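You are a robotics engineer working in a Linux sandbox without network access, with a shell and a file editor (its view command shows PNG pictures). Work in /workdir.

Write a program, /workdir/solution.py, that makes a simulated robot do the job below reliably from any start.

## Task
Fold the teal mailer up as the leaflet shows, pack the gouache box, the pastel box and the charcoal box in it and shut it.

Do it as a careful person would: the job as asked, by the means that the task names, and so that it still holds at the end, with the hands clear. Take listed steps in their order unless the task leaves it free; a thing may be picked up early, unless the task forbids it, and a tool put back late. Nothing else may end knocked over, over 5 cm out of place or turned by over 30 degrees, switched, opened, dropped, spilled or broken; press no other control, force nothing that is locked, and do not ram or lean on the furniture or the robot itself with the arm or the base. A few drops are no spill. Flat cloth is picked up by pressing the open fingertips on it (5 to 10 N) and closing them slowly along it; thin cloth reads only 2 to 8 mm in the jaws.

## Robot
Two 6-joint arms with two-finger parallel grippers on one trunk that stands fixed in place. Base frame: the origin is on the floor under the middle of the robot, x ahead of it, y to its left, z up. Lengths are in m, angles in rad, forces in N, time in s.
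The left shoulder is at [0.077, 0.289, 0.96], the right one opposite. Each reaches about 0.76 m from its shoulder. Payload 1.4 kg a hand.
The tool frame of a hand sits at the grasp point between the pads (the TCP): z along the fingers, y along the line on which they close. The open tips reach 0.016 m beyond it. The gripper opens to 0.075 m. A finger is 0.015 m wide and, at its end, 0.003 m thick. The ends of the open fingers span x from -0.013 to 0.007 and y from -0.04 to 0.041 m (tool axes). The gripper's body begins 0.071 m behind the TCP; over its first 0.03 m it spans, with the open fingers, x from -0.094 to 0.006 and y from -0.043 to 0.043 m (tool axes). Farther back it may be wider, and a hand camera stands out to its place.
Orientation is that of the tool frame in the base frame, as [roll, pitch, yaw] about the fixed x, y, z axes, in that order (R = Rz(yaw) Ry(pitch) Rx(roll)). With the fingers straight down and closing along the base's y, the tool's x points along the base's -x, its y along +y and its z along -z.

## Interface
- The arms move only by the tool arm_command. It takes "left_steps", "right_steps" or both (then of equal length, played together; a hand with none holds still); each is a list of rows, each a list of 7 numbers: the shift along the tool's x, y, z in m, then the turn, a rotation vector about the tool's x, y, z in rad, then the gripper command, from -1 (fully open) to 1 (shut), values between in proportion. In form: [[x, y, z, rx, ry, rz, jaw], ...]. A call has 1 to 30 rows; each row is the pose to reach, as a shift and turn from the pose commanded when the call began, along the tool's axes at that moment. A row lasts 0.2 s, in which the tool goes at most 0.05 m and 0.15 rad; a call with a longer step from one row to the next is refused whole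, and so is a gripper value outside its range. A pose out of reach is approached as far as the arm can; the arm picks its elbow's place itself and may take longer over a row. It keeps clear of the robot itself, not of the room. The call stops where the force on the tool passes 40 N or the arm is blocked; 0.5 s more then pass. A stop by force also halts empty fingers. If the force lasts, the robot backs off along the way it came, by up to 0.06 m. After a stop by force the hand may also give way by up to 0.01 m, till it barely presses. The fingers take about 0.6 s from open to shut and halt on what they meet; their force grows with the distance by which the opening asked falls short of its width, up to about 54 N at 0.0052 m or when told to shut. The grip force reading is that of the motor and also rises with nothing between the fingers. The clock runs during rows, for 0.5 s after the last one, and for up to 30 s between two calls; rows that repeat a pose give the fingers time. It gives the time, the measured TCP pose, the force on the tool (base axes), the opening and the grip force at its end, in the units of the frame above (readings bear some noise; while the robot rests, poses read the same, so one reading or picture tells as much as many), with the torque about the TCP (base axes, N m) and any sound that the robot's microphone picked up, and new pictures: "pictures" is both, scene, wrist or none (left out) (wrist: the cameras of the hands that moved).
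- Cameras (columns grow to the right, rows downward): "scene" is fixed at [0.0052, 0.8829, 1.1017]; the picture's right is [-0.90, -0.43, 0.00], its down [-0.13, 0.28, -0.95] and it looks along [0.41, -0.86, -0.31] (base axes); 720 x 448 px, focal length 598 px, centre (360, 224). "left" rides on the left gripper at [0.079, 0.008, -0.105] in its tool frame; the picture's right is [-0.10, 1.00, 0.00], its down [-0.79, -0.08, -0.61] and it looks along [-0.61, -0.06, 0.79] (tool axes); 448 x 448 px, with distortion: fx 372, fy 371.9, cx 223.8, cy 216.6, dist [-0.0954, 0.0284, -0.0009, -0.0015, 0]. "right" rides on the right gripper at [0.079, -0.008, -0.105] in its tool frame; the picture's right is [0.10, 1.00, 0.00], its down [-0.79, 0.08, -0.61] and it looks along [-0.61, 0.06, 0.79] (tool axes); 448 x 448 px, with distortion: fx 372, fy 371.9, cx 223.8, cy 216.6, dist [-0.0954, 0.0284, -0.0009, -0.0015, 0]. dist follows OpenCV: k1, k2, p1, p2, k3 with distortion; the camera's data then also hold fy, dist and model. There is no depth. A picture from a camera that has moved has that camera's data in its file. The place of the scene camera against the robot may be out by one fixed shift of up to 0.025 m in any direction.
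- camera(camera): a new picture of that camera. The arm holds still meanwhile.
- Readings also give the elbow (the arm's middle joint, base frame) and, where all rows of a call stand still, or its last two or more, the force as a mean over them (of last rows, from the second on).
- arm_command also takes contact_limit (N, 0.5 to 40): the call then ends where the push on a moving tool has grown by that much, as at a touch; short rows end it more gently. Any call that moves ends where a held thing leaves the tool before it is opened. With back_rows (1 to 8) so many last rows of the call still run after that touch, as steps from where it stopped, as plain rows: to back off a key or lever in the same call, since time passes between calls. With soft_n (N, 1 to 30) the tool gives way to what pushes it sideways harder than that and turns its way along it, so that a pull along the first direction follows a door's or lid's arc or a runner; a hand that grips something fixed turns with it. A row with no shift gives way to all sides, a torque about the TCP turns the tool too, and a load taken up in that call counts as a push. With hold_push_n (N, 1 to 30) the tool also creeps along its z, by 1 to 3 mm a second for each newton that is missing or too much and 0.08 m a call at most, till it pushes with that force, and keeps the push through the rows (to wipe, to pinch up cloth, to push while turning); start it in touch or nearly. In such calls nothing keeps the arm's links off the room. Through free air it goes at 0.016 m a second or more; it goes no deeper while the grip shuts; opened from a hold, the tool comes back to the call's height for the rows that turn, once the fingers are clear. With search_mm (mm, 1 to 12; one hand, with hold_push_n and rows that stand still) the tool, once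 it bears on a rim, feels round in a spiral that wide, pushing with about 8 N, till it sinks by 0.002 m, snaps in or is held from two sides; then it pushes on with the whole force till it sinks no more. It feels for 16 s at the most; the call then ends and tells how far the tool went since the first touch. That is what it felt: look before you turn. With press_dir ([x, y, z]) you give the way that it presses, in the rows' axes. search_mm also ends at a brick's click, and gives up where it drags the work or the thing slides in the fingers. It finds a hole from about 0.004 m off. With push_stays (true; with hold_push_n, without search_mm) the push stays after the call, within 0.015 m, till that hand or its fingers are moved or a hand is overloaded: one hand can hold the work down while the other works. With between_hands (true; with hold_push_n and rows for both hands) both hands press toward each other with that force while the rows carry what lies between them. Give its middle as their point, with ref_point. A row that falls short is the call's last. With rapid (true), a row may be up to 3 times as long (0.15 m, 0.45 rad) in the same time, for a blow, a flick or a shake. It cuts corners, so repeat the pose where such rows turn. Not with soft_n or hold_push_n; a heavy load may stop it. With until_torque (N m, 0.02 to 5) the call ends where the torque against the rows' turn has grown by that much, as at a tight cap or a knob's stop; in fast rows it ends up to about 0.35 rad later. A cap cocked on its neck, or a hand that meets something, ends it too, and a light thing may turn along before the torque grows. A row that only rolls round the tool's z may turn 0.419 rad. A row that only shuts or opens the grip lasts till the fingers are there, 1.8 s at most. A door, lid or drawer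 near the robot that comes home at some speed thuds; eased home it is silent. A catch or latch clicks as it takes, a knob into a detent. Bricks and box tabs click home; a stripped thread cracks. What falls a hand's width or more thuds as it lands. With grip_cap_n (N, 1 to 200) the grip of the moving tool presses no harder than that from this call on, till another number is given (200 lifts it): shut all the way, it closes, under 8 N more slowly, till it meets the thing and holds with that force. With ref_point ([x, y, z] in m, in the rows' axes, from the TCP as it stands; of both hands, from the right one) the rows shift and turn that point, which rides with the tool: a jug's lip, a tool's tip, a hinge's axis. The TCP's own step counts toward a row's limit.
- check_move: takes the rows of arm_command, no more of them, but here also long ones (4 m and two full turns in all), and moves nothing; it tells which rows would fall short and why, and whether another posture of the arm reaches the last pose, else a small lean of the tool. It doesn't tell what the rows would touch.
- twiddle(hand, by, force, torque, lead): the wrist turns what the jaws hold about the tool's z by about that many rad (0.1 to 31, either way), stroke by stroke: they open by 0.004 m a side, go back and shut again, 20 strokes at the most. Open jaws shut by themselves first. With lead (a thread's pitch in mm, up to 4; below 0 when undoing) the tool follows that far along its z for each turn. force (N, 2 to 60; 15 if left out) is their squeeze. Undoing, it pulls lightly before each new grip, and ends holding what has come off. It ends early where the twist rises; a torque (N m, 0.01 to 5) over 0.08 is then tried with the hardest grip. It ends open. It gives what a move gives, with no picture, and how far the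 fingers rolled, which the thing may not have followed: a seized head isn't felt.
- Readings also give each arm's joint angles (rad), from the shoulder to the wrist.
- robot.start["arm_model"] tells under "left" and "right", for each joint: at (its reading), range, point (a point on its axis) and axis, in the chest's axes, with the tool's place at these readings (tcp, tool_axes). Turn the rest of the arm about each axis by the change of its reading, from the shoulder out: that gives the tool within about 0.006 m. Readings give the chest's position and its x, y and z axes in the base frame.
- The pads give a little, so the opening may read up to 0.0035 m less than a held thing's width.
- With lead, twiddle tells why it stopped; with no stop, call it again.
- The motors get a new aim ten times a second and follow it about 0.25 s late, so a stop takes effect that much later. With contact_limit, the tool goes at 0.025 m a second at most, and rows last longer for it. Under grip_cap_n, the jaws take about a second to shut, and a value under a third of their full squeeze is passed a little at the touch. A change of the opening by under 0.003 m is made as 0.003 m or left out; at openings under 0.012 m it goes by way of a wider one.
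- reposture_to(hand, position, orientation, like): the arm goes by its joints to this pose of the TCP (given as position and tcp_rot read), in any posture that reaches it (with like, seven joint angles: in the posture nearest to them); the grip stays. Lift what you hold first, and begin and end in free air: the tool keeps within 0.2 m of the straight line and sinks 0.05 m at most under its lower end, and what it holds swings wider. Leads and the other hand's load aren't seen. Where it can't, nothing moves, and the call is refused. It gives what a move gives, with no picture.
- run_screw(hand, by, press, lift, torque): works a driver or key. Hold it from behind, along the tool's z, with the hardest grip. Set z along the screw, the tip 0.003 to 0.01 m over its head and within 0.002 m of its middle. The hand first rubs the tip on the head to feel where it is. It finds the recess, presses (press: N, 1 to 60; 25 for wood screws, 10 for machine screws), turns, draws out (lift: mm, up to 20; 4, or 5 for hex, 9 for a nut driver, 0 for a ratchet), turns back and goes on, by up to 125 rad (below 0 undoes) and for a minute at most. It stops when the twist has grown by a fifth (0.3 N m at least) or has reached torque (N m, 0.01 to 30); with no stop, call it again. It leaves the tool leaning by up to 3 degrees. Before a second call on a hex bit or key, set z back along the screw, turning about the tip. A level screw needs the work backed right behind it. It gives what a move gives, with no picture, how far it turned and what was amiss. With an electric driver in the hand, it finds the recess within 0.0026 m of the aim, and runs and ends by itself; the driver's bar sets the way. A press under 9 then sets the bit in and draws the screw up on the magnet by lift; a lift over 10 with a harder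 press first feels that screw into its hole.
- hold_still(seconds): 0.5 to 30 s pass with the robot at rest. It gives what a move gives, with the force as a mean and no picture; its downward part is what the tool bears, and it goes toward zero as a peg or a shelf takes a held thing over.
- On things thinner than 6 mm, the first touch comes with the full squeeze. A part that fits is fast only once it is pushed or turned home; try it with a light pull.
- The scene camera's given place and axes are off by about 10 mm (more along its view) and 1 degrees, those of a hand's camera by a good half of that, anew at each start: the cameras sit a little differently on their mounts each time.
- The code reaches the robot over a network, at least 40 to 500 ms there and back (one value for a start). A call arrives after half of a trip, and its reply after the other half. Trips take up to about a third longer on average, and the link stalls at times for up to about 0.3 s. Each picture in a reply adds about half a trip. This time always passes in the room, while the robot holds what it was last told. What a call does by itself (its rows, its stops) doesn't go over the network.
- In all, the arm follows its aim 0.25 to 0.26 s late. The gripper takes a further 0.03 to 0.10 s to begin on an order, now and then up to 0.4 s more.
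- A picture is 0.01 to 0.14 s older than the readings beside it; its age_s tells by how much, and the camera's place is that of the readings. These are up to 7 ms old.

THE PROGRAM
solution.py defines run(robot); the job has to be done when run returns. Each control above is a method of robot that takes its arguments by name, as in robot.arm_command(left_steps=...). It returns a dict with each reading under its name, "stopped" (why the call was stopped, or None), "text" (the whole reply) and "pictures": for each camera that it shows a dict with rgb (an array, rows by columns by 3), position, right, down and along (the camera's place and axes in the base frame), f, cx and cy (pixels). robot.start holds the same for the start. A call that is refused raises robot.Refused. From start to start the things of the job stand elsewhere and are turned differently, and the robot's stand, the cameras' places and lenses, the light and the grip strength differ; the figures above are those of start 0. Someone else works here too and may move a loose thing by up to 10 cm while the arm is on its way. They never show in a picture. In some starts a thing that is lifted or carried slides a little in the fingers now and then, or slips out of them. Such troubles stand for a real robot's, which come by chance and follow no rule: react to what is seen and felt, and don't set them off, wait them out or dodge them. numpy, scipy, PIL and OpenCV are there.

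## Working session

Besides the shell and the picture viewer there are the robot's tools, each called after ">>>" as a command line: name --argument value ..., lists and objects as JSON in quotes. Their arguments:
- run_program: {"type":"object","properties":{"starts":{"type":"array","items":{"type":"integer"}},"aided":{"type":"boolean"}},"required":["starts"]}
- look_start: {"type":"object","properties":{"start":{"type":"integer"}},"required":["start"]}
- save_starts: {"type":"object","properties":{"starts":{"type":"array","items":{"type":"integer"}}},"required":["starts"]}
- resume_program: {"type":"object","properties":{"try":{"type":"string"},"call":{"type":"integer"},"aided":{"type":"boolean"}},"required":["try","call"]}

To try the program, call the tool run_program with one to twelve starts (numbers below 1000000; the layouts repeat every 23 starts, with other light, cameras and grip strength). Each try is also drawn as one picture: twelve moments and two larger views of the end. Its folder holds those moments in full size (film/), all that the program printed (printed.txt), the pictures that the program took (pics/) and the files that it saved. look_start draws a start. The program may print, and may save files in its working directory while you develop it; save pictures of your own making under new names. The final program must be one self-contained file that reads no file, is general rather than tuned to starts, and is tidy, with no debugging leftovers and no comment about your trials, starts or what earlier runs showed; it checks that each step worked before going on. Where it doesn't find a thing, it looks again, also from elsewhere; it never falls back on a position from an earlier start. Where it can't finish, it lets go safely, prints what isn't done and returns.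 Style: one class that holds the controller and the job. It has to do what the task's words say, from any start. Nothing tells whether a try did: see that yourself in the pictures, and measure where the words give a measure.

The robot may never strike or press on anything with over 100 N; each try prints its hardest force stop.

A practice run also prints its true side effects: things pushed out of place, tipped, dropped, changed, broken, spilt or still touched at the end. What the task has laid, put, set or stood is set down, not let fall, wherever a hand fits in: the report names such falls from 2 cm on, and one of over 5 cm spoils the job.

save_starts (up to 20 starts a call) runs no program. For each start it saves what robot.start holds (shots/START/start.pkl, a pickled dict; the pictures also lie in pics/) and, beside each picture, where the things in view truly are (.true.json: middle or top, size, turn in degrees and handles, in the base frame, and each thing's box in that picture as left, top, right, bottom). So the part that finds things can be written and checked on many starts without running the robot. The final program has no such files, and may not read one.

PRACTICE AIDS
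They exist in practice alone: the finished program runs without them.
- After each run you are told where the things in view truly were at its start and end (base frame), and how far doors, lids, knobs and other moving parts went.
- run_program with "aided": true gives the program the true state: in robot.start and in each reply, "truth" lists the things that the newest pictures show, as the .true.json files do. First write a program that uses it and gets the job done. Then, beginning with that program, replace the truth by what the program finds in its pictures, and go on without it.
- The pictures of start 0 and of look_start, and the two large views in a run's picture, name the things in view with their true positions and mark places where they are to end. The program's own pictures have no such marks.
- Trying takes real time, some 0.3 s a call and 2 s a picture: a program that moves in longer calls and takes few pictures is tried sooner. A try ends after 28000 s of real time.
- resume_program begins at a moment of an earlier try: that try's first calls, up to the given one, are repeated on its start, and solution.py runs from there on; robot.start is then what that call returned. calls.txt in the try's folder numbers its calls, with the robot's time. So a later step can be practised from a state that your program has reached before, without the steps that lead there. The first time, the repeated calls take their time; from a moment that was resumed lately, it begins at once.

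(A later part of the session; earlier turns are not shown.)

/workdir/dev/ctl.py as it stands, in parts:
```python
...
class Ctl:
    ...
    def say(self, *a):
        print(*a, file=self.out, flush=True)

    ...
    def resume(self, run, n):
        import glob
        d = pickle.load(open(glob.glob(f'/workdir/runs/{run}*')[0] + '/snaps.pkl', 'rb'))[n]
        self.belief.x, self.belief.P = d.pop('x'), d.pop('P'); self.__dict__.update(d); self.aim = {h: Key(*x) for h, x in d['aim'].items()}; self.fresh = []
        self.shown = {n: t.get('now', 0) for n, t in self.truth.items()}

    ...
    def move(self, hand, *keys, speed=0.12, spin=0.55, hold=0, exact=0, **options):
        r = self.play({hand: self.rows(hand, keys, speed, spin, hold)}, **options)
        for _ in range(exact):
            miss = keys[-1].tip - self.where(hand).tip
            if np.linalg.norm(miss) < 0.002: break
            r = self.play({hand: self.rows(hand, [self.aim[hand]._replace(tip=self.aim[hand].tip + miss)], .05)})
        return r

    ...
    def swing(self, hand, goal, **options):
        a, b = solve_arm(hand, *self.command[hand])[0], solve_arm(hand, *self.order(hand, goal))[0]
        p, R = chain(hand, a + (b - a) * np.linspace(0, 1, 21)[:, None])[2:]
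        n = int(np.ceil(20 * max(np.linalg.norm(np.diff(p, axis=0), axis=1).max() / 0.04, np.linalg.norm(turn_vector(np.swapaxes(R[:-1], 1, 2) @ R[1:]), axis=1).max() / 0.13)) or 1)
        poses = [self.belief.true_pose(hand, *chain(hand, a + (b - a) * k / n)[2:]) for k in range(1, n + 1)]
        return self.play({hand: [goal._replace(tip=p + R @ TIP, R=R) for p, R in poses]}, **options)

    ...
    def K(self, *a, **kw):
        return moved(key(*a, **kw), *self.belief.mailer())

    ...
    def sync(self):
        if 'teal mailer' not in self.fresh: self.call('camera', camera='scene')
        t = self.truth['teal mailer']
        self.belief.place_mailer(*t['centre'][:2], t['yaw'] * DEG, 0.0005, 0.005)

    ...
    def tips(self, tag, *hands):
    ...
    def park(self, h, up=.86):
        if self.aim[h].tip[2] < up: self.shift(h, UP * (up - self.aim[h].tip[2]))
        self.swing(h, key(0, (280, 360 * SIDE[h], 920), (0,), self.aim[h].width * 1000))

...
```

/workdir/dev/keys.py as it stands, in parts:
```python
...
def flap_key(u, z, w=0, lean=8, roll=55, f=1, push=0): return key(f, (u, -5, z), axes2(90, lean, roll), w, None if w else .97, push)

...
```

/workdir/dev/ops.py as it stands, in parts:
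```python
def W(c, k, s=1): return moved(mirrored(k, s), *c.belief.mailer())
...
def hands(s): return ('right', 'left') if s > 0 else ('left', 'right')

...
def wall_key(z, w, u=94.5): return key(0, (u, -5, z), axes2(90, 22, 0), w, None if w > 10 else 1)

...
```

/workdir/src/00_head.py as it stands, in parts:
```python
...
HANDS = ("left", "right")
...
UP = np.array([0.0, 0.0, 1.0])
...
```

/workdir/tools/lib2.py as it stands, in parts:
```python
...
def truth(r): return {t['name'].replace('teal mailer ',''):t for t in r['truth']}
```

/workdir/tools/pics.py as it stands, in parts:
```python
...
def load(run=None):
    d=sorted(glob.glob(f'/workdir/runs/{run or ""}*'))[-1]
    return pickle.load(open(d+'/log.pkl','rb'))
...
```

```bash
cd /workdir && cat dev/keys.py dev/ops.py dev/plan.py dev/push.py dev/e21.py dev/e22.py dev/e31.py tools/des2.py tools/d9.py tools/pics.py
```

```text
def moment(a, length=190): return .008 * length / 190 * np.clip(a, -16, 16)
def axes2(h, lean, roll): return Rz(h * DEG) @ Rx(roll * DEG) @ Ry(-lean * DEG) @ DOWN
FLIP = np.diag([-1., 1, 1])

def mirrored(k, s):
    return k if s > 0 else k._replace(tip=FLIP @ k.tip, R=FLIP @ k.R @ np.diag([1., -1, 1]), force=FLIP @ k.force)

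def frame(name, angles): return panel_frames({k: v * DEG for k, v in angles.items()})[name]

def touch(name, flat, angles, R, w=0, finger=0, force=0):
    Q, t = frame(name, angles)
    k = key(finger, (Q @ (np.array([*flat, 0]) * MM) + t) / MM, R, w, None if w else .97, Q[:, 2] * force)
    B = (k.tip + (BALLS + BALL_TRAVEL * k.width - TIP) @ R.T - t) @ Q
    n, o = BORDERS[name]; beside = np.maximum((B[:, :2] @ n.T - o).max(-1), 0)
    high = np.where(beside < BALL_RADII, B[:, 2] + np.sqrt(np.maximum(BALL_RADII ** 2 - beside ** 2, 0)), -1)
    return k._replace(tip=k.tip - Q[:, 2] * high[:55].max())

def off(k, *d): return k._replace(tip=k.tip + np.array(d) * MM, force=np.zeros(3))
def hold_key(z, w, push=0): return key(0, (-55, -58, z), (0, 30, 0), w, None if w > 3 else 1, push)
def ear_key(z, w, push=0, v=25, u=-95): return key(0, (u, v, z), (90, 44, 0), w, None if w > 3 else 1, push)
def swung(k, at, rv): Q = turn(np.array(rv) * DEG); at = np.array(at) * MM; return k._replace(tip=at + Q @ (k.tip - at), R=Q @ k.R)

def back_ear_keys(b):
    return [touch('right back ear', (132, 92), {'back': b + db, 'right back ear': e}, axes2(90, lean, roll), force=moment(e, 62) / .04 * (e > 0))
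            for e, db, lean, roll in ((-15, -3, 30, 50), (15, 3, 30, 50), (40, 8, 32, 48), (65, 8, 35, 45), (88, 3, 38, 40), (108, -3, 42, 33), (128, -8, 45, 24), (148, -12, 45, 14))]

def front_ear_keys():
    return [touch('right front ear', (130, -94), {'front': 90, 'right front ear': e}, axes2(90, 18, 20), force=moment(e, 62) / .038 * (e > 0)) for e in (-35, 5, 35, 60, 85, 105, 130, 155)]

def flap_key(u, z, w=0, lean=8, roll=55, f=1, push=0): return key(f, (u, -5, z), axes2(90, lean, roll), w, None if w else .97, push)

def side_keys():
    steps = []
    for phi, top, inner, w, lean, roll in ((20, 5, 5, 0, 8, 55), (35, 8, 8, 25, 8, 52), (50, 8, 8, 45, 10, 50), (70, 8, 8, 55, 14, 50), (88, 12, 10, 60, 18, 48), (90, 40, 12, 62, 20, 46),
                                           (90, 65, 12, 64, 22, 42), (90, 88, 12, 66, 22, 33), (90, 97, 25, 62, 22, 20), (90, 97, 43, 50, 22, 10), (90, 97, 60, 36, 22, 3)):
        A = {'right outer': phi, 'right top': top, 'right inner': inner}; Q = frame('right inner', A)[0]
        steps.append((key(1, arc('right inner', (214, -5, -1.5), **A), axes2(90, lean, roll), w, None if w else .97, Q[:, 2] * moment(top, 111) / .045), Q))
    return steps

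def panel_key(name, angles, flat, slant, w, finger=0, force=(0, 0, 0), bulk=1):
    """Hand in a panel's plane, pointing inward along -u and by `slant` toward -v."""
    Q, t = frame(name, angles); z = np.array([-math.cos(slant * DEG), -math.sin(slant * DEG), 0]); y = np.array([0, 0, bulk])
    return key(finger * bulk, (Q @ (np.array(flat) * MM) + t) / MM, Q @ np.c_[np.cross(y, z), y, z], w, None if w > 3 else 1, Q @ force)

def tuck_keys(b, l, t0, slant=15, turns=(40, 65, 90, 115)):
    K = lambda t, u, w, dl=0: panel_key('tuck', {'back': b, 'lid': l + dl, 'tuck': t}, (u, 272, 1.5), slant, w)
    return [K(t0, 130, 60), K(t0, 62, 60), K(t0, 62, 3)] + [K(t, 62, 3) for t in turns]

def wing_keys(b, l, slant=20, bulk=1):
    K = lambda u, z, w, dl, f=(0, 0, 0): panel_key('lid', {'back': b, 'lid': l + dl}, (u, 180, z), slant, w, 1, f, bulk)
    return [K(175, -22, 20, 0), K(128, -22, 20, 0), K(128, 8, 25, 10, (0, 0, 1.5)), K(120, 28, 40, 12, (-1, 0, 1.5)), K(104, 40, 60, 8, (-2, 0, 1)), K(84, 42, 62, 0, (-2, 0, 0)), K(66, 37, 46, 0, (-1.5, 0, 0)), K(52, 26, 29, 0), K(50, 11, 10, 0)]

def corner_key(b, l, t, ra=34, rb=32, gap=0):
    A = arc('lid', (0, 241 - ra, -.5), back=b, lid=l); B = arc('tuck', (0, 241 + rb, -.5 - gap), back=b, lid=l, tuck=t); d = A - B
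    return key(0, (A + B) / 2, (180, 0, -math.degrees(math.atan2(d[2], d[1]))), np.linalg.norm(d) - 1)
def W(c, k, s=1): return moved(mirrored(k, s), *c.belief.mailer())
def T(c, keys, s): return [(W(c, k, s), np.eye(3)) for k in keys]
def hands(s): return ('right', 'left') if s > 0 else ('left', 'right')

def grab(c, s):
    h = hands(s)[1]
    c.swing(h, W(c, hold_key(110, 40), s)); c.move(h, W(c, hold_key(40, 40), s), hold=1, exact=1)
    c.move(h, W(c, hold_key(40, 3), s), hold=1, grip_cap_n=200); c.tips('grab', h)

def let_go(c, h, up=70):
    k = c.where(h); c.move(h, k._replace(width=.04, jaw=-.07), hold=1); c.shift(h, UP * up * MM)

def carry(c, h, held, x, y, yaw):
    p0 = c.belief.x[POSE][[0, 1, 5]]; p1 = np.array([x, y, yaw * DEG])
    at = lambda p, z: moved(off(held, 0, 0, z), np.array([*p[:2], TABLE_Z]), Rz(p[2]))
    c.move(h, at(p0, 12), speed=.06)
    c.move(h, *[at(p0 + (p1 - p0) * t, 12) for t in np.linspace(0, 1, 9)[1:]], speed=.08, spin=.4)
    c.move(h, at(p1, 0)._replace(force=-10 * UP), speed=.03, pictures='scene'); c.say(c.pose()); c.sync(); c.tips('down', h)

def ears(c, s):
    h = hands(s)[0]; n = h + ' '
    be, fe = back_ear_keys(c.angle('back wall')), front_ear_keys()
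    c.swing(h, W(c, off(be[0], 45, 5, 25), s)); c.move(h, W(c, off(be[0], 0, 0, 0), s), speed=.08); c.tips('behind', h)
    c.trace(h, T(c, be[1:], s), tag='be'); c.call('hold_still', seconds=4)
    c.move(h, *[W(c, k, s) for k in (off(be[6], 0, -5, 0), off(be[5], 0, -10, 5), off(be[4], 10, -15, 15), off(be[3], 50, -35, 60))], pictures='scene'); c.tips('off', h)
    c.S[n + 'back ear'] = 88
    c.swing(h, W(c, off(fe[0], 20, 0, 60), s)); c.move(h, W(c, off(fe[0], 0, 0, 0), s), speed=.08)
    c.trace(h, T(c, fe[1:], s), tag='fe'); c.call('hold_still', seconds=4)
    c.move(h, *[W(c, off(fe[i], 0, 0, 0), s) for i in (6, 5, 4)], W(c, off(fe[3], 10, 5, 0), s), W(c, off(fe[3], 40, 0, 70), s), pictures='scene'); c.tips('off', h)
    c.S[n + 'front ear'] = 88

def pinch_ear(c):
    c.sync()
    b = c.S['back'] = c.angle('back wall'); E = lambda z, w, a, push=0: W(c, swung(ear_key(z, w), (0, 59, 1.5), (a - 90, 0, 0))._replace(force=-push * UP))
    c.swing('left', W(c, off(swung(ear_key(35, 40), (0, 59, 1.5), (b - 90, 0, 0)), 0, -40, 55))); c.move('left', E(35, 40, b), hold=1, exact=1)
    c.move('left', E(35, 3, b), hold=1, grip_cap_n=200); c.tips('ear', 'left')
    c.move('left', E(35, 3, 93), speed=.04); c.move('left', E(35, 3, 94, 15), pictures='scene'); c.tips('upright', 'left'); c.S['back'] = 90

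def lean_lid(c):
    K = lambda a, d=0, f=0: W(c, key(0, arc('lid', (30, 225, 3 + d), back=92, lid=a), (90, 55, 0), 0, .97, frame('lid', {'back': 92, 'lid': a})[0][:, 2] * -f))
    c.swing('right', K(0, 30)); c.move('right', K(0), K(-15, 0, 2), K(-33, 0, 3), speed=.06, pictures='scene'); c.tips('lid', 'right')
    c.call('hold_still', seconds=3); c.move('right', K(-20), K(0, 30), pictures='scene'); c.tips('lid', 'right'); c.S['lid'] = -10

def side(c, s, held):
    h, g = hands(s); K = lambda *a, **kw: W(c, flap_key(*a, **kw), s)
    c.swing(h, K(262, 45)); c.move(h, K(262, 7), speed=.06)
    c.move(g, W(c, off(swung(held, (-98, 0, 0), (0, -4, 0)), 0, 0, 1), s), speed=.06, pictures='scene'); c.tips('lift', g, h)
    c.move(h, K(226, 7), K(213, 16), speed=.06)
    c.move(g, W(c, swung(held, held.tip / MM, (0, 3, 0))._replace(force=-18 * UP), s), speed=.05, pictures='scene'); c.tips('down', g, h); c.sync()
    c.trace(h, [(W(c, k, s), Q if s > 0 else FLIP @ Q @ FLIP) for k, Q in side_keys()], tag='s')
    squeeze(c, s)

def wall_key(z, w, u=94.5): return key(0, (u, -5, z), axes2(90, 22, 0), w, None if w > 10 else 1)

def squeeze(c, s):
    h = hands(s)[0]
    c.move(h, W(c, wall_key(28, 26, 88), s), W(c, wall_key(13, 28, 87), s), speed=.04, exact=1); c.tips('ready', h)
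    c.move(h, W(c, wall_key(13, 18, 92), s), W(c, wall_key(13, 10), s), speed=.02, hold=3, pictures='scene'); c.tips('squeeze', h)
    c.S.update({f'{h} {n}': 90 for n in ('outer', 'top', 'inner')})

def back_wall(c):
    R = lambda v, z, push=0, roll=55, u=28: c.K(0, (u, v, z), (0, 0, roll), 0, .97, push)
    L = lambda v, z, push=0, roll=-55, w=45, u=0: c.K(-1, (u, v, z), (0, 0, roll), w, None if w else .97, push)
    c.move('left', L(315, 5, roll=-50, w=0), speed=.03, hold=1, exact=1)
    c.move('left', L(291, 6, roll=-50, w=0), speed=.04)
    c.move('left', L(272, 46, roll=-52, w=0), L(268, 48), speed=.05)
    c.move('left', L(118, 48), speed=.06, pictures='scene'); c.tips('under', 'left')
    Q = lambda a: Rx(a * DEG)
    step = lambda v, a, more=0: (L(*arc('back', (0, v, -1.5), back=a)[1:], Q(a)[:, 2] * (moment(a) / (v - 59) / MM + 1.5 + more), w=45 if a < 100 else 20 if a < 110 else 0), Q(a))
    c.trace('left', [step(*x) for x in ((120, 48), (116, 60), (114, 75), (114, 90), (114, 105))], tag='b', also=['right'])
    k = c.aim['right']; c.move('right', k._replace(R=R(0, 0, roll=73).R)); c.sync()
    c.trace('left', [step(114, 120), step(114, 134), step(114, 146, 1), step(114, 153, 2), step(114, 156, 3)], tag='b', also=['right']); c.call('hold_still', seconds=5); c.angle('back wall'); c.tips('held')
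    B = lambda a: L(*arc('back', (0, 114, -1.5), back=a)[1:], w=0)
    c.move('left', *map(B, (140, 125, 110, 90, 70)), L(130, 60, w=0), L(190, 60, w=0), speed=.1, pictures='scene'); c.tips('back', 'left')
    c.move('right', R(-30, 45, roll=65), R(-62, 58), R(-110, 62), R(-130, 90), speed=.1, pictures='scene'); c.tips('off', 'right')
def gaps(c, hand, q, opening):
    """Room (m) that an arm has at each of these postures."""
    B = body_balls(hand, q, opening)
    g = (B[..., 2] - BODY_RADII).min(-1) - TABLE_Z - 0.02
    d = np.stack([B[..., 0] - .157, np.abs(B[..., 2] - .847) - .047], -1)
    g = np.minimum(g, (np.linalg.norm(np.maximum(d, 0), axis=-1) + np.minimum(d.max(-1), 0) - BODY_RADII)[..., :-3].min(-1) - 0.01)
    o, M = c.belief.mailer(); local = (B - o) @ M
    for n, (R, t) in panel_frames({a: v * DEG for a, v in c.S.items()}).items():
        g = np.minimum(g, (panel_gap(n, (local - t) @ R) - BODY_RADII).min(-1))
    for centre, yaw, half in getattr(c, 'blocks', ()):
        d = np.abs((B - centre) @ Rz(yaw)) - half
        g = np.minimum(g, (np.linalg.norm(np.maximum(d, 0), axis=-1) + np.minimum(d.max(-1), 0) - BODY_RADII).min(-1))
    k = c.where(OTHER[hand]); O = body_balls(OTHER[hand], solve_arm(OTHER[hand], k.tip - k.R @ TIP, k.R)[0], k.width)[12:]
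    D = np.sqrt(np.maximum((B * B).sum(-1)[..., None] + (O * O).sum(-1) - 2 * B @ O.T, 0)) - BODY_RADII[:, None] - BODY_RADII[12:]
    return np.minimum(g, D.min((-1, -2)) - 0.015)

def route(c, hand, a, b, opening):
    weight = np.array([.4, .4, .35, .25, .2, .1])
    ends = np.array([a, b]); tight = gaps(c, hand, ends, opening) - 0.003
    def free(p, q):
        path = p + (q - p) * np.linspace(0, 1, 2 + int(np.linalg.norm((q - p) * weight) / 0.015))[:, None]
        need = np.minimum((tight + 0.15 * np.linalg.norm((path[:, None] - ends) * weight, axis=-1)).min(1), 0.025)
        return (gaps(c, hand, path, opening) >= need).all()
    if free(a, b): return [a, b]
    rng = np.random.default_rng(1); trees = [[[a]], [[b]]]
    for n in range(600):
        tree, other = trees[n % 2], trees[1 - n % 2]
        base = tree[rng.integers(len(tree))]
        q = np.clip(base[-1] + rng.normal(size=6) * .05 / weight + (other[0][0] - base[-1]) * rng.uniform(0, .4), Q_LOW + .1, Q_HIGH - .1)
        near = min(tree, key=lambda p: np.linalg.norm((p[-1] - q) * weight))
        if not free(near[-1], q): continue
        tree.append(near + [q])
        near = min(other, key=lambda p: np.linalg.norm((p[-1] - q) * weight))
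        if free(near[-1], q):
            path = (tree[-1] + near[::-1])[::1 - 2 * (n % 2)]; out = [path[0]]; i = 0
            while i < len(path) - 1:
                i = next(j for j in range(len(path) - 1, i, -1) if j == i + 1 or free(path[i], path[j])); out.append(path[i])
            return out
    raise RuntimeError(f'no route {tight}')

def travel(c, hand, goal, **options):
    joints = lambda k: solve_arm(hand, k.tip - k.R @ TIP, k.R)[0]
    way = route(c, hand, joints(c.aim[hand]), joints(goal), max(goal.width, c.aim[hand].width)); rows = []
    for a, b in zip(way, way[1:]):
        p, R = chain(hand, a + (b - a) * np.linspace(0, 1, 21)[:, None])[2:]
        n = int(np.ceil(20 * max(np.linalg.norm(np.diff(p, axis=0), axis=1).max() / 0.035, np.linalg.norm(turn_vector(np.swapaxes(R[:-1], 1, 2) @ R[1:]), axis=1).max() / 0.125)) or 1)
        rows += [goal._replace(tip=p + R @ TIP, R=R) for p, R in zip(*chain(hand, a + (b - a) * (np.arange(1, n + 1) / n)[:, None])[2:])]
    if len(way) > 2: c.say('route', hand, len(way), len(rows))
    return c.play({hand: rows}, **options)
Ctl.swing = travel
Ctl.park = lambda c, h: travel(c, h, key(0, (260, 380 * SIDE[h], 920), (0,), c.aim[h].width * 1000))
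from scipy.optimize import linprog

def push_options():
    """Places on the flat blank's rim to push at: point, outward normal, the blank's twist about its origin per metre."""
    middle, gyration, options = np.array([0, 0.052]), 0.14, []
    spots = [((40, -125.5), (0, -1)), ((80, -125.5), (0, -1)), ((105, -123.5), (0, -1)), ((149, -88), (1, 0)), ((200, -55), (0, -1)), ((238, -31), (1, 0)),
             ((238, 31), (1, 0)), ((200, 55), (0, 1)), ((149, 88), (1, 0)), ((144, 195), (1, 0)), ((118, 222), (.33, .94)), ((82, 265), (1, 0)), ((40, 300.5), (0, 1)), ((5, 300.5), (0, 1))]
    for s in (1, -1):
        for p, n in spots:
            p, n = np.array(p) * (s, 1) * MM, unit(n) * (s, 1)
            for slant in (-0.25, 0, 0.25):
                f, r = -Rz(slant)[:2, :2] @ n, p - middle
                spin = (r[0] * f[1] - r[1] * f[0]) / gyration ** 2
                way = f + spin * np.array([-r[1], r[0]])
                options.append([*p, *n, *np.r_[f + spin * np.array([middle[1], -middle[0]]), spin] / np.linalg.norm(way)])
    return np.array(options)

PUSHES = push_options()

def carried(twist, s, p):
    """Where a point of the blank gets to after s of a constant twist."""
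    a = twist[2] * s + 1e-9
    c, d = math.sin(a) / a, (1 - math.cos(a)) / a
    return Rz(a) @ p + s * np.array([c * twist[0] - d * twist[1], d * twist[0] + c * twist[1], 0])

def push_to(c, x, y, yaw):
    last = None
    for _ in range(10):
        c.sync(); o, M = c.belief.mailer()
        dyaw = wrap(yaw * DEG - c.belief.x[POSE][5]); d = Rz(-dyaw / 2) @ M.T @ (np.array([x, y, TABLE_Z]) - o)
        c.say('push', c.pose())
        if np.linalg.norm(d) < .015 and abs(dyaw) < .06: break
        plans = []
        for k, (u, v, nu, nv, *tw) in enumerate(PUSHES):
            p, n = np.array([u, v, 0]), np.array([nu, nv, 0])
            path = np.array([o + M @ (p + .016 * n)] + [o + M @ carried(tw, s, p + .004 * n) for s in np.arange(0, .161, .02)])
            best = None
            for h in HANDS:
                az = math.degrees(math.atan2(path[3, 1] - .3 * SIDE[h], path[3, 0] - BASE_X))
                for lean in (2, 25):
                    R = hand_axes(az, lean)
                    if lean > 5 and unit(path[3] - path[1]) @ Rz(az * DEG)[:, 0] > .3: continue
                    q, m = solve_arm(h, np.r_[path[:1] + .04 * UP, path] - R @ TIP, R)
                    m = np.minimum(m, (platform(body_balls(h, q, 0.)) - .015) * 10)
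                    ok = int(np.cumprod(m > .12).sum())
                    if ok >= 5 and (best is None or ok > best[0]): best = (ok, h, R)
            if best: plans.append((k, path[0], (best[0] - 3) * .02, *best[1:]))
        T = PUSHES[[p[0] for p in plans], 4:].T * [[1], [1], [.17]]
        res = linprog(np.r_[np.ones(len(plans)), np.full(6, 4.)], A_eq=np.c_[T, np.eye(3), -np.eye(3)], b_eq=[*d[:2], dyaw * .17])
        i = int(res.x[:-6].argmax()); k, start, most, h, R = plans[i]; s = min(res.x[i], most)
        u, v, nu, nv, *tw = PUSHES[k]; p = np.array([u + .004 * nu, v + .004 * nv, 0])
        c.say('   ', h, (PUSHES[k, :4] * 1000).round(), round(s, 3), res.x[res.x > 1e-3], len(plans), 'expect', (o + M @ carried(tw, s, np.zeros(3)))[:2], round((c.belief.x[POSE][5] + tw[2] * s) / DEG))
        at = lambda p, push=0: Key(p, R, 0., .97, -push * UP)
        if last == OTHER[h]: c.park(last)
        last = h
        c.swing(h, at(start + .04 * UP)); c.move(h, at(start + .008 * UP)); c.move(h, at(start, 3), speed=.03)
        c.move(h, *[at(o + M @ carried(tw, t, p), 3) for t in np.linspace(0, s + .004, 2 + int(s / .015))], speed=.08); c.tips('pushed', h)
        c.move(h, at(c.where(h).tip + .05 * UP))
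    if last: c.park(last)

def platform(B):
    d = np.stack([B[..., 0] - .157, np.abs(B[..., 2] - .847) - .047], -1)
    return (np.linalg.norm(np.maximum(d, 0), axis=-1) + np.minimum(d.max(-1), 0) - BODY_RADII)[..., :-3].min(-1)
def prebend(c, h, name, spot, heading, span, tilt=32):
    """spot: inner fingertip; heading: such that the hand's left finger is the inner one (tilt>0) """
    s = 1 if tilt > 0 else -1
    inward = Rz(heading * DEG)[:, 1] * s
    K = lambda z, t, w, jaw=None, back=0, push=0: c.K(s, np.array([*spot, z]) + inward * back, (heading, 2, -t * s), w, jaw, push)
    c.swing(h, K(40, -2.8, 75, back=3))
    c.move(h, K(10, -2.8, 75, back=3), hold=1)
    c.move(h, K(3, -2.8, 75, back=3, push=8), speed=0.03, hold=1); c.tips('press', h)
    c.move(h, K(3, -2.8, span + 1.5, push=8), hold=1); c.tips('near', h)
    w = span + .5
    c.move(h, K(3, -1.5, w, push=24))
    c.move(h, K(3, -1.5, w, 1, push=24), hold=1, grip_cap_n=18); c.tips('grip', h)
    w = c.reply[h + '_gripper_width'] * 1000
    c.move(h, *[K(3, a, w, 1, push=24) for a in (10, 20, abs(tilt))], spin=0.4); c.tips('roll', h)
    c.move(h, K(3, abs(tilt), 75, back=1, push=10), hold=1, grip_cap_n=200); c.tips('open', h)
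    c.move(h, K(15, abs(tilt), 75, back=1), K(50, 0, 75))

def exp(c):
    c.restore('023_start1/a')
    push_to(c, .395, .05, 8)
    c.sync(); c.checkpoint('w')
    prebend(c, 'right', 'front wall', (-45, -57), 0, 66.5)
    c.park('right'); c.sync()
    prebend(c, 'left', 'tuck', (0, 236), 0, 64.5, -32)
    c.sync(); c.tips('end'); c.say(c.pose()); c.checkpoint('p')
def moment(a): return .007 * min(a, 10.4 + .35 * a)

def exp(c):
    c.restore('030_start1/p')
    L = lambda v, z, push=0, roll=-45, u=-25: c.K(0, (u, v, z), (0, 0, roll), 0, .97, push)
    R = lambda v, z, push=0, roll=55, u=28: c.K(0, (u, v, z), (0, 0, roll), 0, .97, push)
    c.swing('left', L(-5, 50)); c.move('left', L(-5, 12)); c.move('left', L(-5, 3, 20), speed=.03); c.tips('hold', 'left')
    c.swing('right', R(-145, 45)); c.move('right', R(-145, 12)); c.move('right', R(-145, 4), speed=.03, hold=1, exact=1); c.tips('low', 'right')
    c.move('right', R(-116, 5), speed=.04, pictures='scene'); c.tips('in', 'right')
    Q = lambda a: Rx(-a * DEG)
    F = lambda a, s=.052: Q(a)[:, 2] * moment(a) / s
    steps = [(R(-109, 18, F(25, .066)), Q(25)), (R(-99, 33, F(40, .06)), Q(40))]
    steps += [(R(*arc('front', (0, -111, -1.5), front=a)[1:], F(a)), Q(a)) for a in (55, 70, 85, 100, 115, 130, 145, 160)]
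    c.trace('right', steps, tag='f', also=['left'])
    c.move('left', L(20, 20), L(60, 50), L(315, 60, roll=-42), L(315, 12, roll=-42), pictures='scene'); c.tips('left off', 'right'); c.sync()
    c.checkpoint('f')
    L = lambda v, z, push=0, roll=-55, u=0: c.K(0, (u, v, z), (0, 0, roll), 0, .97, push)
    c.move('left', L(315, 4, roll=-42), speed=.03, hold=1, exact=1); c.tips('low', 'left')
    c.move('left', L(290, 5, roll=-42), speed=.04, pictures='scene'); c.tips('in', 'left')
    Q = lambda a: Rx(a * DEG)
    steps = [(L(278, 30, roll=-48), Q(10)), (L(262, 60), Q(20)), (L(245, 100), Q(30))]
    for v, a, lid in ((275, 27, 15), (241, 36, 16), (216, 45, 16), (190, 55, 15), (150, 68, 8), (114, 80, 0), (114, 95, 0), (114, 110, 0), (114, 125, 0), (114, 140, 0), (114, 152, 0)):
        p = arc('tuck' if v > 241 else 'lid' if v > 126 else 'back', (0, v, -1.5), back=a, lid=lid, tuck=13)
        steps.append((L(*p[1:], Q(a)[:, 2] * moment(a) / (v - 59) / MM), Q(a)))
    c.trace('left', steps, tag='b', also=['right'])
    B = lambda a: L(*arc('back', (0, 114, -1.5), back=a)[1:])
    c.move('left', *map(B, (130, 110, 90, 70)), L(130, 60), speed=.1, pictures='scene'); c.tips('back', 'left')
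    c.move('right', R(-15, 35), R(-50, 80), R(-120, 90), speed=.08, pictures='scene'); c.tips('off', 'right')
    c.call('hold_still', seconds=10); c.call('camera', camera='scene'); c.tips('10s'); c.say(c.pose()); c.checkpoint('b')
BL = [(np.array([.724, -.328, .87]), 0., np.array([.1, .21, .135]))]
def exp(c):
    c.resume('042', 271); c.blocks = BL; c.S = {'front': 90, 'back': 90, 'lid': -21, 'tuck': 14, **{f'{a} {b} ear': 90 for a in HANDS for b in ('front', 'back')}}
    squeeze(c, 1); let_go(c, 'left'); c.park('left'); c.sync()
    carry(c, 'right', wall_key(13, 10), .44, .04, -90)
    side(c, -1, mirrored(wall_key(13, 10), -1)); c.say(c.pose())
    let_go(c, 'left', 90); c.park('left'); let_go(c, 'right', 90); c.park('right'); c.call('camera', camera='scene'); c.tips('end')
import sys; sys.path.insert(0,'/workdir/tools'); from lib2 import *
exec(open('/workdir/dev/ctl.py').read().split('class Ctl')[0]); exec(open('/workdir/dev/keys.py').read())
np.set_printoptions(precision=1)
PART=['tip']*24+['finger']*36+['root']*10+['plate']*16+['motor']*3+['stalk']*3+['cam','j5a','j5b','wrist','j4','j45','fore1','fore2','fore3','fore4','elbow']
def joints(h,k,x,y,yaw):
    Q=about(2,np.radians(yaw)); o=np.stack(np.broadcast_arrays(x,y,TABLE_Z),-1)
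    return solve_arm(h,o+Q@(k.tip-k.R@TIP),Q@k.R)
def platform(B):
    d=np.stack([B[...,0]-.157, np.abs(B[...,2]-.847)-.047],-1)
    return (np.linalg.norm(np.maximum(d,0),axis=-1)+np.minimum(d.max(-1),0)-BODY_RADII)[...,:-3].min(-1)
def leaflet(B,x0=.585,y1=.02):
    d=np.stack([(x0-B[...,0])*.8+(B[...,2]-TABLE_Z)*.6, B[...,1]-y1],-1)
    return (np.linalg.norm(np.maximum(d,0),axis=-1)+np.minimum(d.max(-1),0)-BODY_RADII).min(-1)
def puzzle(B):
    d=np.stack([.44-B[...,1], B[...,2]-TABLE_Z-.025],-1)
    return (np.linalg.norm(np.maximum(d,0),axis=-1)+np.minimum(d.max(-1),0)-BODY_RADII).min(-1)
def room(h,keys,x,y,yaw):
    m=9
    for k in keys:
        q,mm=joints(h,k,x,y,yaw); B=body_balls(h,q,k.width)
        m=np.minimum(m,np.minimum(mm,np.minimum(platform(B)-.015,np.minimum(leaflet(B),puzzle(B)))*10))
    return m
def gapmap(kl,kr,x,y,yaw,names=False):
    a,b=[body_balls(h,joints(h,k,x,y,yaw)[0],k.width)[...,24:,:] for h,k in (('left',kl),('right',kr))]; r=BODY_RADII[24:]
    G=np.sqrt(np.maximum((a*a).sum(-1)[...,:,None]+(b*b).sum(-1)[...,None,:]-2*a@np.swapaxes(b,-1,-2),0))-r[:,None]-r
    if names: i,j=np.unravel_index(G.argmin(),G.shape); return round(G.min()/MM),PART[i+24],PART[j+24]
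    return G.min((-1,-2))
def both(L,R,x,y,yaw,s=1):
    if s<0: L,R=[mirrored(k,-1) for k in R],[mirrored(k,-1) for k in L]
    m=np.minimum(room('left',L,x,y,yaw),room('right',R,x,y,yaw))
    for a in L:
        for b in R: m=np.minimum(m,(gapmap(a,b,x,y,yaw)-.02)*10)
    return m
XS,YS=np.arange(.34,.501,.02),np.arange(.20,-.121,-.04)
def chart(fn,yaws):
    X,Y=np.meshgrid(XS,YS,indexing='ij'); M=[fn(X,Y,X*0+a) for a in yaws]
    print('     '+' '.join(f'{a:<9}' for a in yaws), ' (y .20..-.12)')
    for i in range(len(XS))[::-1]:
        if any((m[i]>.03).any() for m in M): print(f'{XS[i]:.2f} '+' '.join(''.join('.' if v<.03 else '-' if v<.1 else str(min(9,int(v*10))) for v in m[i]) for m in M))
def gap(k,angles,skip=(),first=0):
    B=(k.tip+(BALLS+BALL_TRAVEL*k.width-TIP)@k.R.T)[first:]; r=BALL_RADII[first:]; best=((B[:,2]-r).min(),'table','')
    for n,(R,t) in panel_frames({a:v*DEG for a,v in angles.items()}).items():
        g=panel_gap(n,(B-t)@R)-r
        if n not in skip: best=min(best,(g.min(),n,PART[first+g.argmin()]))
    return round(best[0]/MM),*best[1:]
from des2 import *
X,Y=np.meshgrid(np.arange(.30,.521,.02),np.arange(.20,-.121,-.04),indexing='ij'); YAW=range(-180,31,15)
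def scan(name,fn):
    print(f'{name:22}',' '.join(f'{int((fn(X,Y,X*0+a)>.15).sum()):4}' for a in YAW))
print(' '*22,' '.join(f'{a:4}' for a in YAW))
M=lambda K:[mirrored(k,-1) for k in K]
for h in HANDS:
  for s in (1,-1):
    for sl in (-15,0,20,40):
        K=tuck_keys(88,-12,14,sl,(50,80,110)); K=K if s>0 else M(K)
        f=lambda x,y,a: room(h,K,x,y,a)
        if max((f(X,Y,X*0+a)>.15).sum() for a in YAW)>3: scan(f'tuck {h} {s} {sl}',f)
def ck(l,t,lean,roll=None,head=180):
    k=corner_key(90,l,t); a=-math.degrees(math.atan2(k.R[2,1],abs(k.R[1,1])))
    r=math.degrees(math.asin(k.R[1,2]))
    return k._replace(R=axes2(head,lean,-r if head else r))
for h in HANDS:
  for head in (0,180):
    for lean in (0,25,45):
        K=[ck(l,t,lean,head=head) for l,t in ((48,70),(50,85),(54,114),(68,114))]
        f=lambda x,y,a: room(h,K,x,y,a)
        if max((f(X,Y,X*0+a)>.15).sum() for a in YAW)>3: scan(f'close {h} {head} {lean}',f)
K=tuck_keys(88,-12,14,0,(50,80,110))
for k in K: print(np.round(joints('right',k,.44,.08,-100)[0],2))
import sys; sys.path.insert(0,'/workdir/tools'); from lib2 import *
import __main__
def load(run=None):
    d=sorted(glob.glob(f'/workdir/runs/{run or ""}*'))[-1]
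    return pickle.load(open(d+'/log.pkl','rb'))
if __name__=='__main__':
    # pics.py run cam crop(x0,y0,x1,y1) zoom cols calls...
    run,cam,crop,zoom,cols=sys.argv[1:6]; calls=list(map(int,sys.argv[6:])); x0,y0,x1,y1=map(int,crop.split(',')); ims=[]
    for n,r,x in load(run):
        if cam in r.get('pictures',{}) and (n in calls or not calls):
            im=cv2.resize(np.asarray(r['pictures'][cam]['rgb'])[y0:y1,x0:x1],None,fx=float(zoom),fy=float(zoom),interpolation=cv2.INTER_CUBIC)
            cv2.putText(im,str(n),(3,15),0,.5,(255,0,0),2); ims.append(im)
    cols=int(cols); ims+=[ims[0]*0]*(-len(ims)%cols)
    cv2.imwrite('/workdir/view/a.png',np.vstack([np.hstack(ims[i:i+cols]) for i in range(0,len(ims),cols)])[...,::-1])
```

```bash
cd /workdir && cat runs/045_start1/log.txt | tail -30; ls runs/045_start1 runs/045_start1/film; python3 tools/pics.py 045 scene 150,100,650,448 2 1 306; python3 - <<'E'
import sys; sys.path.insert(0,'tools')
from pics import *
L=load('045')
for t in L[-1][1]['truth']: print(t)
E
```

```text
ready #273 r:L71,-1,15 R100,-1,14 A89,23,1 w27.1 g3 F5,-6,7 | 0,1,1 y0 t0 
squeeze #274 r:L88,-1,17 R98,-1,17 A90,23,0 w8.5 g57 F-2,2,2 | 0,1,1 y0 t0 row=90 rwt=69 
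pose [0.432, 0.039, 0.743] -89.0 tilt 1
down #280 r:L90,-4,15 R100,-4,15 A89,21,-1 w8.5 g57 F-0,-2,12 | 0,0,3 y0 t1 fw=86 lbe=83 rwt=71 
lift #283 r:L90,-3,17 R101,-3,16 A88,22,4 w8.5 g57 F1,-1,2 l:-263,-5,8 A97,5,-55 w0.0 g43 F1,-2,0 | -0,-2,8 y0 t4 
down #285 r:L90,-7,12 R100,-7,12 A90,21,-3 w8.5 g57 F4,-3,18 l:-217,-4,12 A97,5,-55 w0.0 g42 F-1,2,-2 | 2,-1,1 y0 t0 liw=4 low=8 lwt=5 rwt=72 
s0 m[ 1. -2.  4.] x[0. 0. 0.] #286 l:-209,-3,41 A97,5,-55 w0.0 g42 F-1,-1,-1 | 0,0,1 y0 t0 liw=8 low=17 lwt=9 
s2 m[ 0.  0. -1.] x[-0. -1.  0.] #288 l:L-194,-5,60 R-164,-5,96 A98,6,-51 w45.1 g0 F-4,7,-3 | 0,0,1 y0 t0 lbe=87 liw=7 low=50 lwt=8 
s4 m[-1.  3. -1.] x[ 0. -0.  0.] #290 l:L-128,-8,69 R-88,-8,114 A103,11,-49 w58.2 g0 F-1,3,0 | 0,0,1 y0 t0 lbe=90 low=90 
s6 m[-1.  2. -1.] x[-0.  1.  1.] #292 l:L-102,-7,39 R-52,-7,83 A105,16,-44 w64.4 g0 F-2,0,2 | 0,0,1 y0 t0 liw=13 lwt=62 
s8 m[-2.  1. -0.] x[-1.  1.  2.] #294 l:L-116,-6,27 R-57,-6,48 A98,20,-21 w61.4 g0 F1,3,2 | 0,0,1 y0 t0 lfe=91 liw=23 low=89 lwt=98 
s10 m[-1. -3. -3.] x[-2.  1.  2.] #296 l:L-114,-3,28 R-76,-2,30 A92,22,-3 w35.9 g1 F2,2,1 | 0,0,1 y0 t0 liw=60 
ready #298 l:L-101,-0,14 R-71,-0,15 A90,24,-1 w27.6 g1 F3,3,1 | 0,0,1 y0 t0 liw=64 
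squeeze #299 l:L-100,-0,16 R-89,0,16 A90,23,-0 w8.5 g57 F-0,2,1 | 0,0,1 y0 t0 lfe=90 liw=110 low=90 lwt=70 
pose [0.431, 0.037, 0.741] -89.0 tilt 0
end #306 | -1,1,1 y0 t0 liw=109 rwt=75 
runs/045_start1:
calls.txt
film
film.png
log.pkl
log.txt
pics
printed.txt
snaps.pkl
solution.py

runs/045_start1/film:
00_449s.png
01_474s.png
02_506s.png
03_511s.png
04_528s.png
05_531s.png
06_535s.png
07_538s.png
08_544s.png
09_547s.png
10_564s.png
11_565s.png
{'name': 'teal mailer', 'centre': [0.432, 0.038, 0.741], 'size': [0.196, 0.118, 0.003], 'yaw': -89.0, 'tilt': 0, 'foot_top_z': [0.74, 0.743]}
{'name': 'gouache box', 'centre': [0.509, -0.245, 0.748], 'size': [0.085, 0.05, 0.017], 'yaw': -118.0, 'tilt': 0, 'foot_top_z': [0.74, 0.757]}
{'name': 'teal mailer inside', 'top': [0.436, 0.038, 0.743], 'size': [0.152, 0.091], 'yaw': -89.0}
{'name': 'pastel box', 'centre': [0.284, -0.202, 0.748], 'size': [0.1, 0.048, 0.017], 'yaw': 100.0, 'tilt': 0, 'foot_top_z': [0.74, 0.757]}
{'name': 'charcoal box', 'centre': [0.386, -0.265, 0.748], 'size': [0.125, 0.032, 0.016], 'yaw': -82.0, 'tilt': 0, 'foot_top_z': [0.74, 0.756]}
{'name': 'violet segment', 'centre': [0.309, 0.479, 0.752], 'size': [0.053, 0.033, 0.025], 'yaw': -101.0, 'tilt': 0, 'foot_top_z': [0.74, 0.765]}
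{'name': 'vermilion segment', 'centre': [0.311, 0.567, 0.753], 'size': [0.053, 0.033, 0.026], 'yaw': 79.0, 'tilt': 0, 'foot_top_z': [0.74, 0.766]}
{'name': 'red segment', 'centre': [0.379, 0.567, 0.752], 'size': [0.053, 0.033, 0.025], 'yaw': 93.0, 'tilt': 0, 'foot_top_z': [0.74, 0.765]}
{'name': 'orange triangle', 'centre': [0.485, 0.481, 0.752], 'size': [0.118, 0.035, 0.025], 'yaw': 0.0, 'tilt': 0, 'foot_top_z': [0.74, 0.765]}
{'name': 'teal mailer left front ear', 'centre': [0.395, 0.132, 0.775], 'handles': [[0.416, 0.133, 0.773]], 'moves': 'turns', 'axis': [0.07, 0.0, -1.0], 'pivot': [0.369, 0.131, 0.776], 'now': 89.6, 'shut_open': [90.0, 0.0]}
{'name': 'teal mailer left wall top', 'centre': [0.43, 0.133, 0.81], 'moves': 'turns', 'axis': [1.0, 0.02, 0.0], 'pivot': [0.43, 0.136, 0.809], 'now': 69.4, 'shut_open': [90.0, 0.0]}
{'name': 'teal mailer left outer wall', 'centre': [0.43, 0.136, 0.775], 'moves': 'turns', 'axis': [1.0, 0.02, 0.0], 'pivot': [0.43, 0.136, 0.741], 'now': 89.9, 'shut_open': [90.0, 0.0]}
{'name': 'teal mailer left inner wall', 'centre': [0.43, 0.129, 0.778], 'handles': [[0.43, 0.128, 0.753]], 'moves': 'turns', 'axis': [1.0, 0.02, 0.0], 'pivot': [0.43, 0.13, 0.811], 'now': 109.3, 'shut_open': [90.0, 0.0]}
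{'name': 'violet triangle', 'centre': [0.485, 0.556, 0.752], 'size': [0.118, 0.035, 0.025], 'yaw': 0.0, 'tilt': 0, 'foot_top_z': [0.74, 0.765]}
{'name': 'magenta segment', 'centre': [0.309, 0.655, 0.753], 'size': [0.053, 0.033, 0.026], 'yaw': -82.0, 'tilt': 0, 'foot_top_z': [0.74, 0.766]}
{'name': 'teal mailer left lid wing', 'centre': [0.509, 0.151, 0.862], 'handles': [[0.513, 0.176, 0.873]], 'moves': 'turns', 'axis': [0.36, 0.01, 0.93], 'pivot': [0.509, 0.126, 0.861], 'now': -0.5, 'shut_open': [90.0, 0.0]}
```

View /workdir/view/a.png

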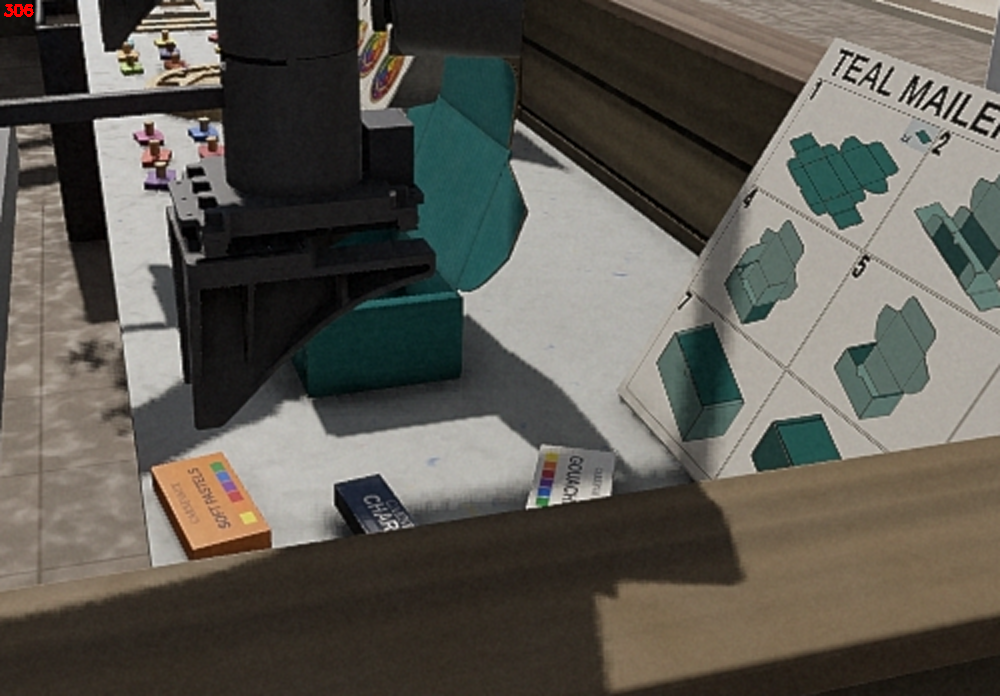

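```bash
cd /workdir && cat > dev/e32.py <<'E'
BL = [(np.array([.724, -.328, .87]), 0., np.array([.1, .21, .135]))]
def press_top(c, s):
    h = hands(s)[0]; K = lambda z, push=0: W(c, flap_key(82, z, f=0, push=push), s)
    c.swing(h, K(100)); c.move(h, K(76), exact=1)
    for push in (4, 10, 18):
        r = c.move(h, K(70, push), speed=.03, hold=1, pictures='scene'); c.tips(f'top{push}', h)
    c.move(h, K(100), pictures='scene'); c.tips('off', h)

def exp(c):
    c.resume('045', 306); c.blocks = BL
    c.S = {'front': 90, 'back': 90, 'lid': -21, 'tuck': 14, **{f'{a} {b}': 90 for a in HANDS for b in ('front ear', 'back ear', 'outer', 'top', 'inner')}}
    c.sync(); press_top(c, 1); c.park('right'); c.sync(); press_top(c, -1); c.park('left'); c.sync(); c.tips('end')
    c.say({n: t['now'] for n, t in c.truth.items() if 'now' in t})
E
./mk dev/keys.py dev/ops.py dev/plan.py dev/e32.py
```

```text
(no output)
```

>>> resume_program --try "045_start1" --call 306 --aided true

```text
start 1: the program ran to its end; ended at 594 s after 17 calls; force stops 0; side effects: none; picture: runs/046_start1/film.png
truly, at the start (base frame, m): teal mailer middle [0.419, 0.068, 0.741], turned -85.0 degrees; gouache box middle [0.509, -0.245, 0.748], turned -118.0 degrees; teal mailer inside top [0.423, 0.069, 0.743], turned -85.0 degrees; pastel box middle [0.284, -0.202, 0.748], turned 100.0 degrees; charcoal box middle [0.386, -0.265, 0.748], turned -82.0 degrees; teal mailer front wall middle [0.328, 0.06, 0.741], turned to 0.0 degrees (shut 90.0, open 0.0); teal mailer right inner wall middle [0.439, -0.136, 0.741], turned to 0.0 degrees (shut 90.0, open 0.0); teal mailer right front ear middle [0.34, -0.061, 0.741], turned to -0.0 degrees (shut 90.0, open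 0.0); teal mailer right wall top middle [0.435, -0.1, 0.741], turned to 0.0 degrees (shut 90.0, open 0.0); teal mailer left front ear middle [0.317, 0.18, 0.741], turned to -0.0 degrees (shut 90.0, open 0.0); teal mailer right outer wall middle [0.432, -0.063, 0.741], turned to -0.0 degrees (shut 90.0, open 0.0); teal mailer left outer wall middle [0.407, 0.2, 0.741], turned to -0.0 degrees (shut 90.0, open 0.0); teal mailer right back ear middle [0.522, -0.044, 0.741], turned to 0.0 degrees (shut 90.0, open 0.0); teal mailer left wall top middle [0.404, 0.236, 0.741], turned to 0.0 degrees (shut 90.0, open 0.0); teal mailer back wall middle [0.512, 0.077, 0.741], turned to -0.0 degrees (shut 90.0, open 0.0); leaflet middle [0.694, -0.328, 0.873], turned -90.0 degrees
truly, at the end (base frame, m): teal mailer middle [0.424, 0.037, 0.741], turned -88.0 degrees; gouache box middle [0.509, -0.245, 0.748], turned -118.0 degrees; pastel box middle [0.284, -0.202, 0.748], turned 100.0 degrees; charcoal box middle [0.386, -0.265, 0.748], turned -82.0 degrees; violet segment middle [0.309, 0.479, 0.752], turned -101.0 degrees; vermilion segment middle [0.311, 0.567, 0.753], turned 79.0 degrees; red segment middle [0.379, 0.567, 0.752], turned 93.0 degrees; teal mailer left wall top middle [0.42, 0.132, 0.81], turned to 69.6 degrees (shut 90.0, open 0.0); teal mailer left front ear middle [0.387, 0.131, 0.775], turned to 89.6 degrees (shut 90.0, open 0.0); teal mailer left outer wall middle [0.42, 0.135, 0.775], turned to 89.9 degrees (shut 90.0, open 0.0); teal mailer left inner wall middle [0.42, 0.128, 0.778], turned to 108.7 degrees (shut 90.0, open 0.0); teal mailer left lid wing middle [0.5, 0.151, 0.862], turned to -1.4 degrees (shut 90.0, open 0.0); magenta segment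 middle [0.309, 0.655, 0.753], turned -82.0 degrees; teal mailer left back ear middle [0.453, 0.133, 0.774], turned to 89.6 degrees (shut 90.0, open 0.0); blue segment middle [0.377, 0.655, 0.752], turned -84.0 degrees; teal mailer right wall top middle [0.427, -0.058, 0.808], turned to 93.1 degrees (shut 90.0, open 0.0)
truly, parts that move: teal mailer front wall turns from 90 (shut) to 0 (open) degrees: 0 at the start, 0 to 88.6 on the way, 87.9 at the end; teal mailer right inner wall turns from 90 (shut) to 0 (open) degrees: 0 at the start, 0 to 110.7 on the way, 86.2 at the end; teal mailer right front ear turns from 90 (shut) to 0 (open) degrees: -0 at the start, -0 to 89.9 on the way, 89.5 at the end; teal mailer right wall top turns from 90 (shut) to 0 (open) degrees: 0 at the start, 0 to 98.1 on the way, 93.1 at the end; teal mailer left front ear turns from 90 (shut) to 0 (open) degrees: -0 at the start, -0 to 93.4 on the way, 89.6 at the end; teal mailer right outer wall turns from 90 (shut) to 0 (open) degrees: -0 at the start, -0 to 90.4 on the way, 89.6 at the end; teal mailer left outer wall turns from 90 (shut) to 0 (open) degrees: -0 at the start, -0 to 90.4 on the way, 89.9 at the end; teal mailer right back ear turns from 90 (shut) to 0 (open) degrees: 0 at the start, 0 to 0 on the way, 0 at the end
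```

```bash
cd /workdir && cat $(ls -d runs/* | tail -1)/log.txt
```

```text
   heard click, click 311
top4 #311 r:85,-6,67 A83,4,55 w0.0 g43 F0,-5,7 | 1,-0,1 y1 t0 fw=87 riw=97 rlw=-2 rwt=82 
top10 #312 r:85,-6,65 A83,4,54 w0.0 g44 F0,1,10 | 1,-0,1 y1 t0 
top18 #313 r:85,-7,61 A83,4,53 w0.0 g44 F0,1,17 | 1,-0,1 y1 t0 riw=87 rwt=94 
off #314 r:82,-5,97 A83,4,55 w0.0 g44 F-1,7,-2 | 3,-5,1 y2 t0 rlw=-1 
top4 #319 l:-85,-6,69 A97,5,-54 w0.0 g39 F0,-2,6 | 0,0,1 y0 t0 
top10 #320 l:-85,-6,67 A97,5,-54 w0.0 g39 F-1,-2,10 | 0,0,1 y0 t0 llw=-2 
top18 #321 l:-87,-6,65 A97,5,-53 w0.0 g39 F1,-1,19 | 0,0,1 y0 t0 
off #322 l:-83,-6,98 A97,4,-55 w0.0 g39 F-1,5,-4 | -2,-3,1 y-1 t0 
end #323 | 0,0,1 y0 t0 
{'front wall': 87.9, 'right inner wall': 86.2, 'right front ear': 89.5, 'right wall top': 93.1, 'left front ear': 89.6, 'right outer wall': 89.6, 'left outer wall': 89.9, 'right back ear': 89.5, 'left wall top': 69.6, 'back wall': 89.9, 'left inner wall': 108.7, 'left back ear': 89.6, 'lid': -20.9, 'left lid wing': -1.4, 'right lid wing': -1.4, 'tuck flap': 13.6}
```

```bash
cd /workdir && cat > dev/e33.py <<'E'
BL = [(np.array([.724, -.328, .87]), 0., np.array([.1, .21, .135]))]
def exp(c):
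    c.resume('046', 323); c.blocks = BL
    c.S = {'front': 90, 'back': 90, 'lid': -21, 'tuck': 14, **{f'{a} {b}': 90 for a in HANDS for b in ('front ear', 'back ear', 'outer', 'top', 'inner')}}
    c.sync(); s = -1; h = 'left'; K = lambda z, w, push=0: W(c, wall_key(z, w)._replace(force=-push * UP), s)
    c.swing(h, K(100, 30)); c.move(h, K(26, 30), exact=1); c.tips('in', h)
    c.move(h, K(26, 10), hold=2, grip_cap_n=6); c.tips('grip', h)
    for z, push in ((20, 4), (14, 8), (10, 14)):
        c.move(h, K(z, 10, push), speed=.03, hold=1, pictures='scene'); c.tips(f'wipe{push}', h)
    c.move(h, K(12, 30), hold=1, grip_cap_n=200); c.move(h, K(100, 30)); c.park(h)
    c.sync(); c.tips('end')
    c.say({n: t['now'] for n, t in c.truth.items() if 'now' in t})
E
./mk dev/keys.py dev/ops.py dev/plan.py dev/e33.py
```

```text
(no output)
```

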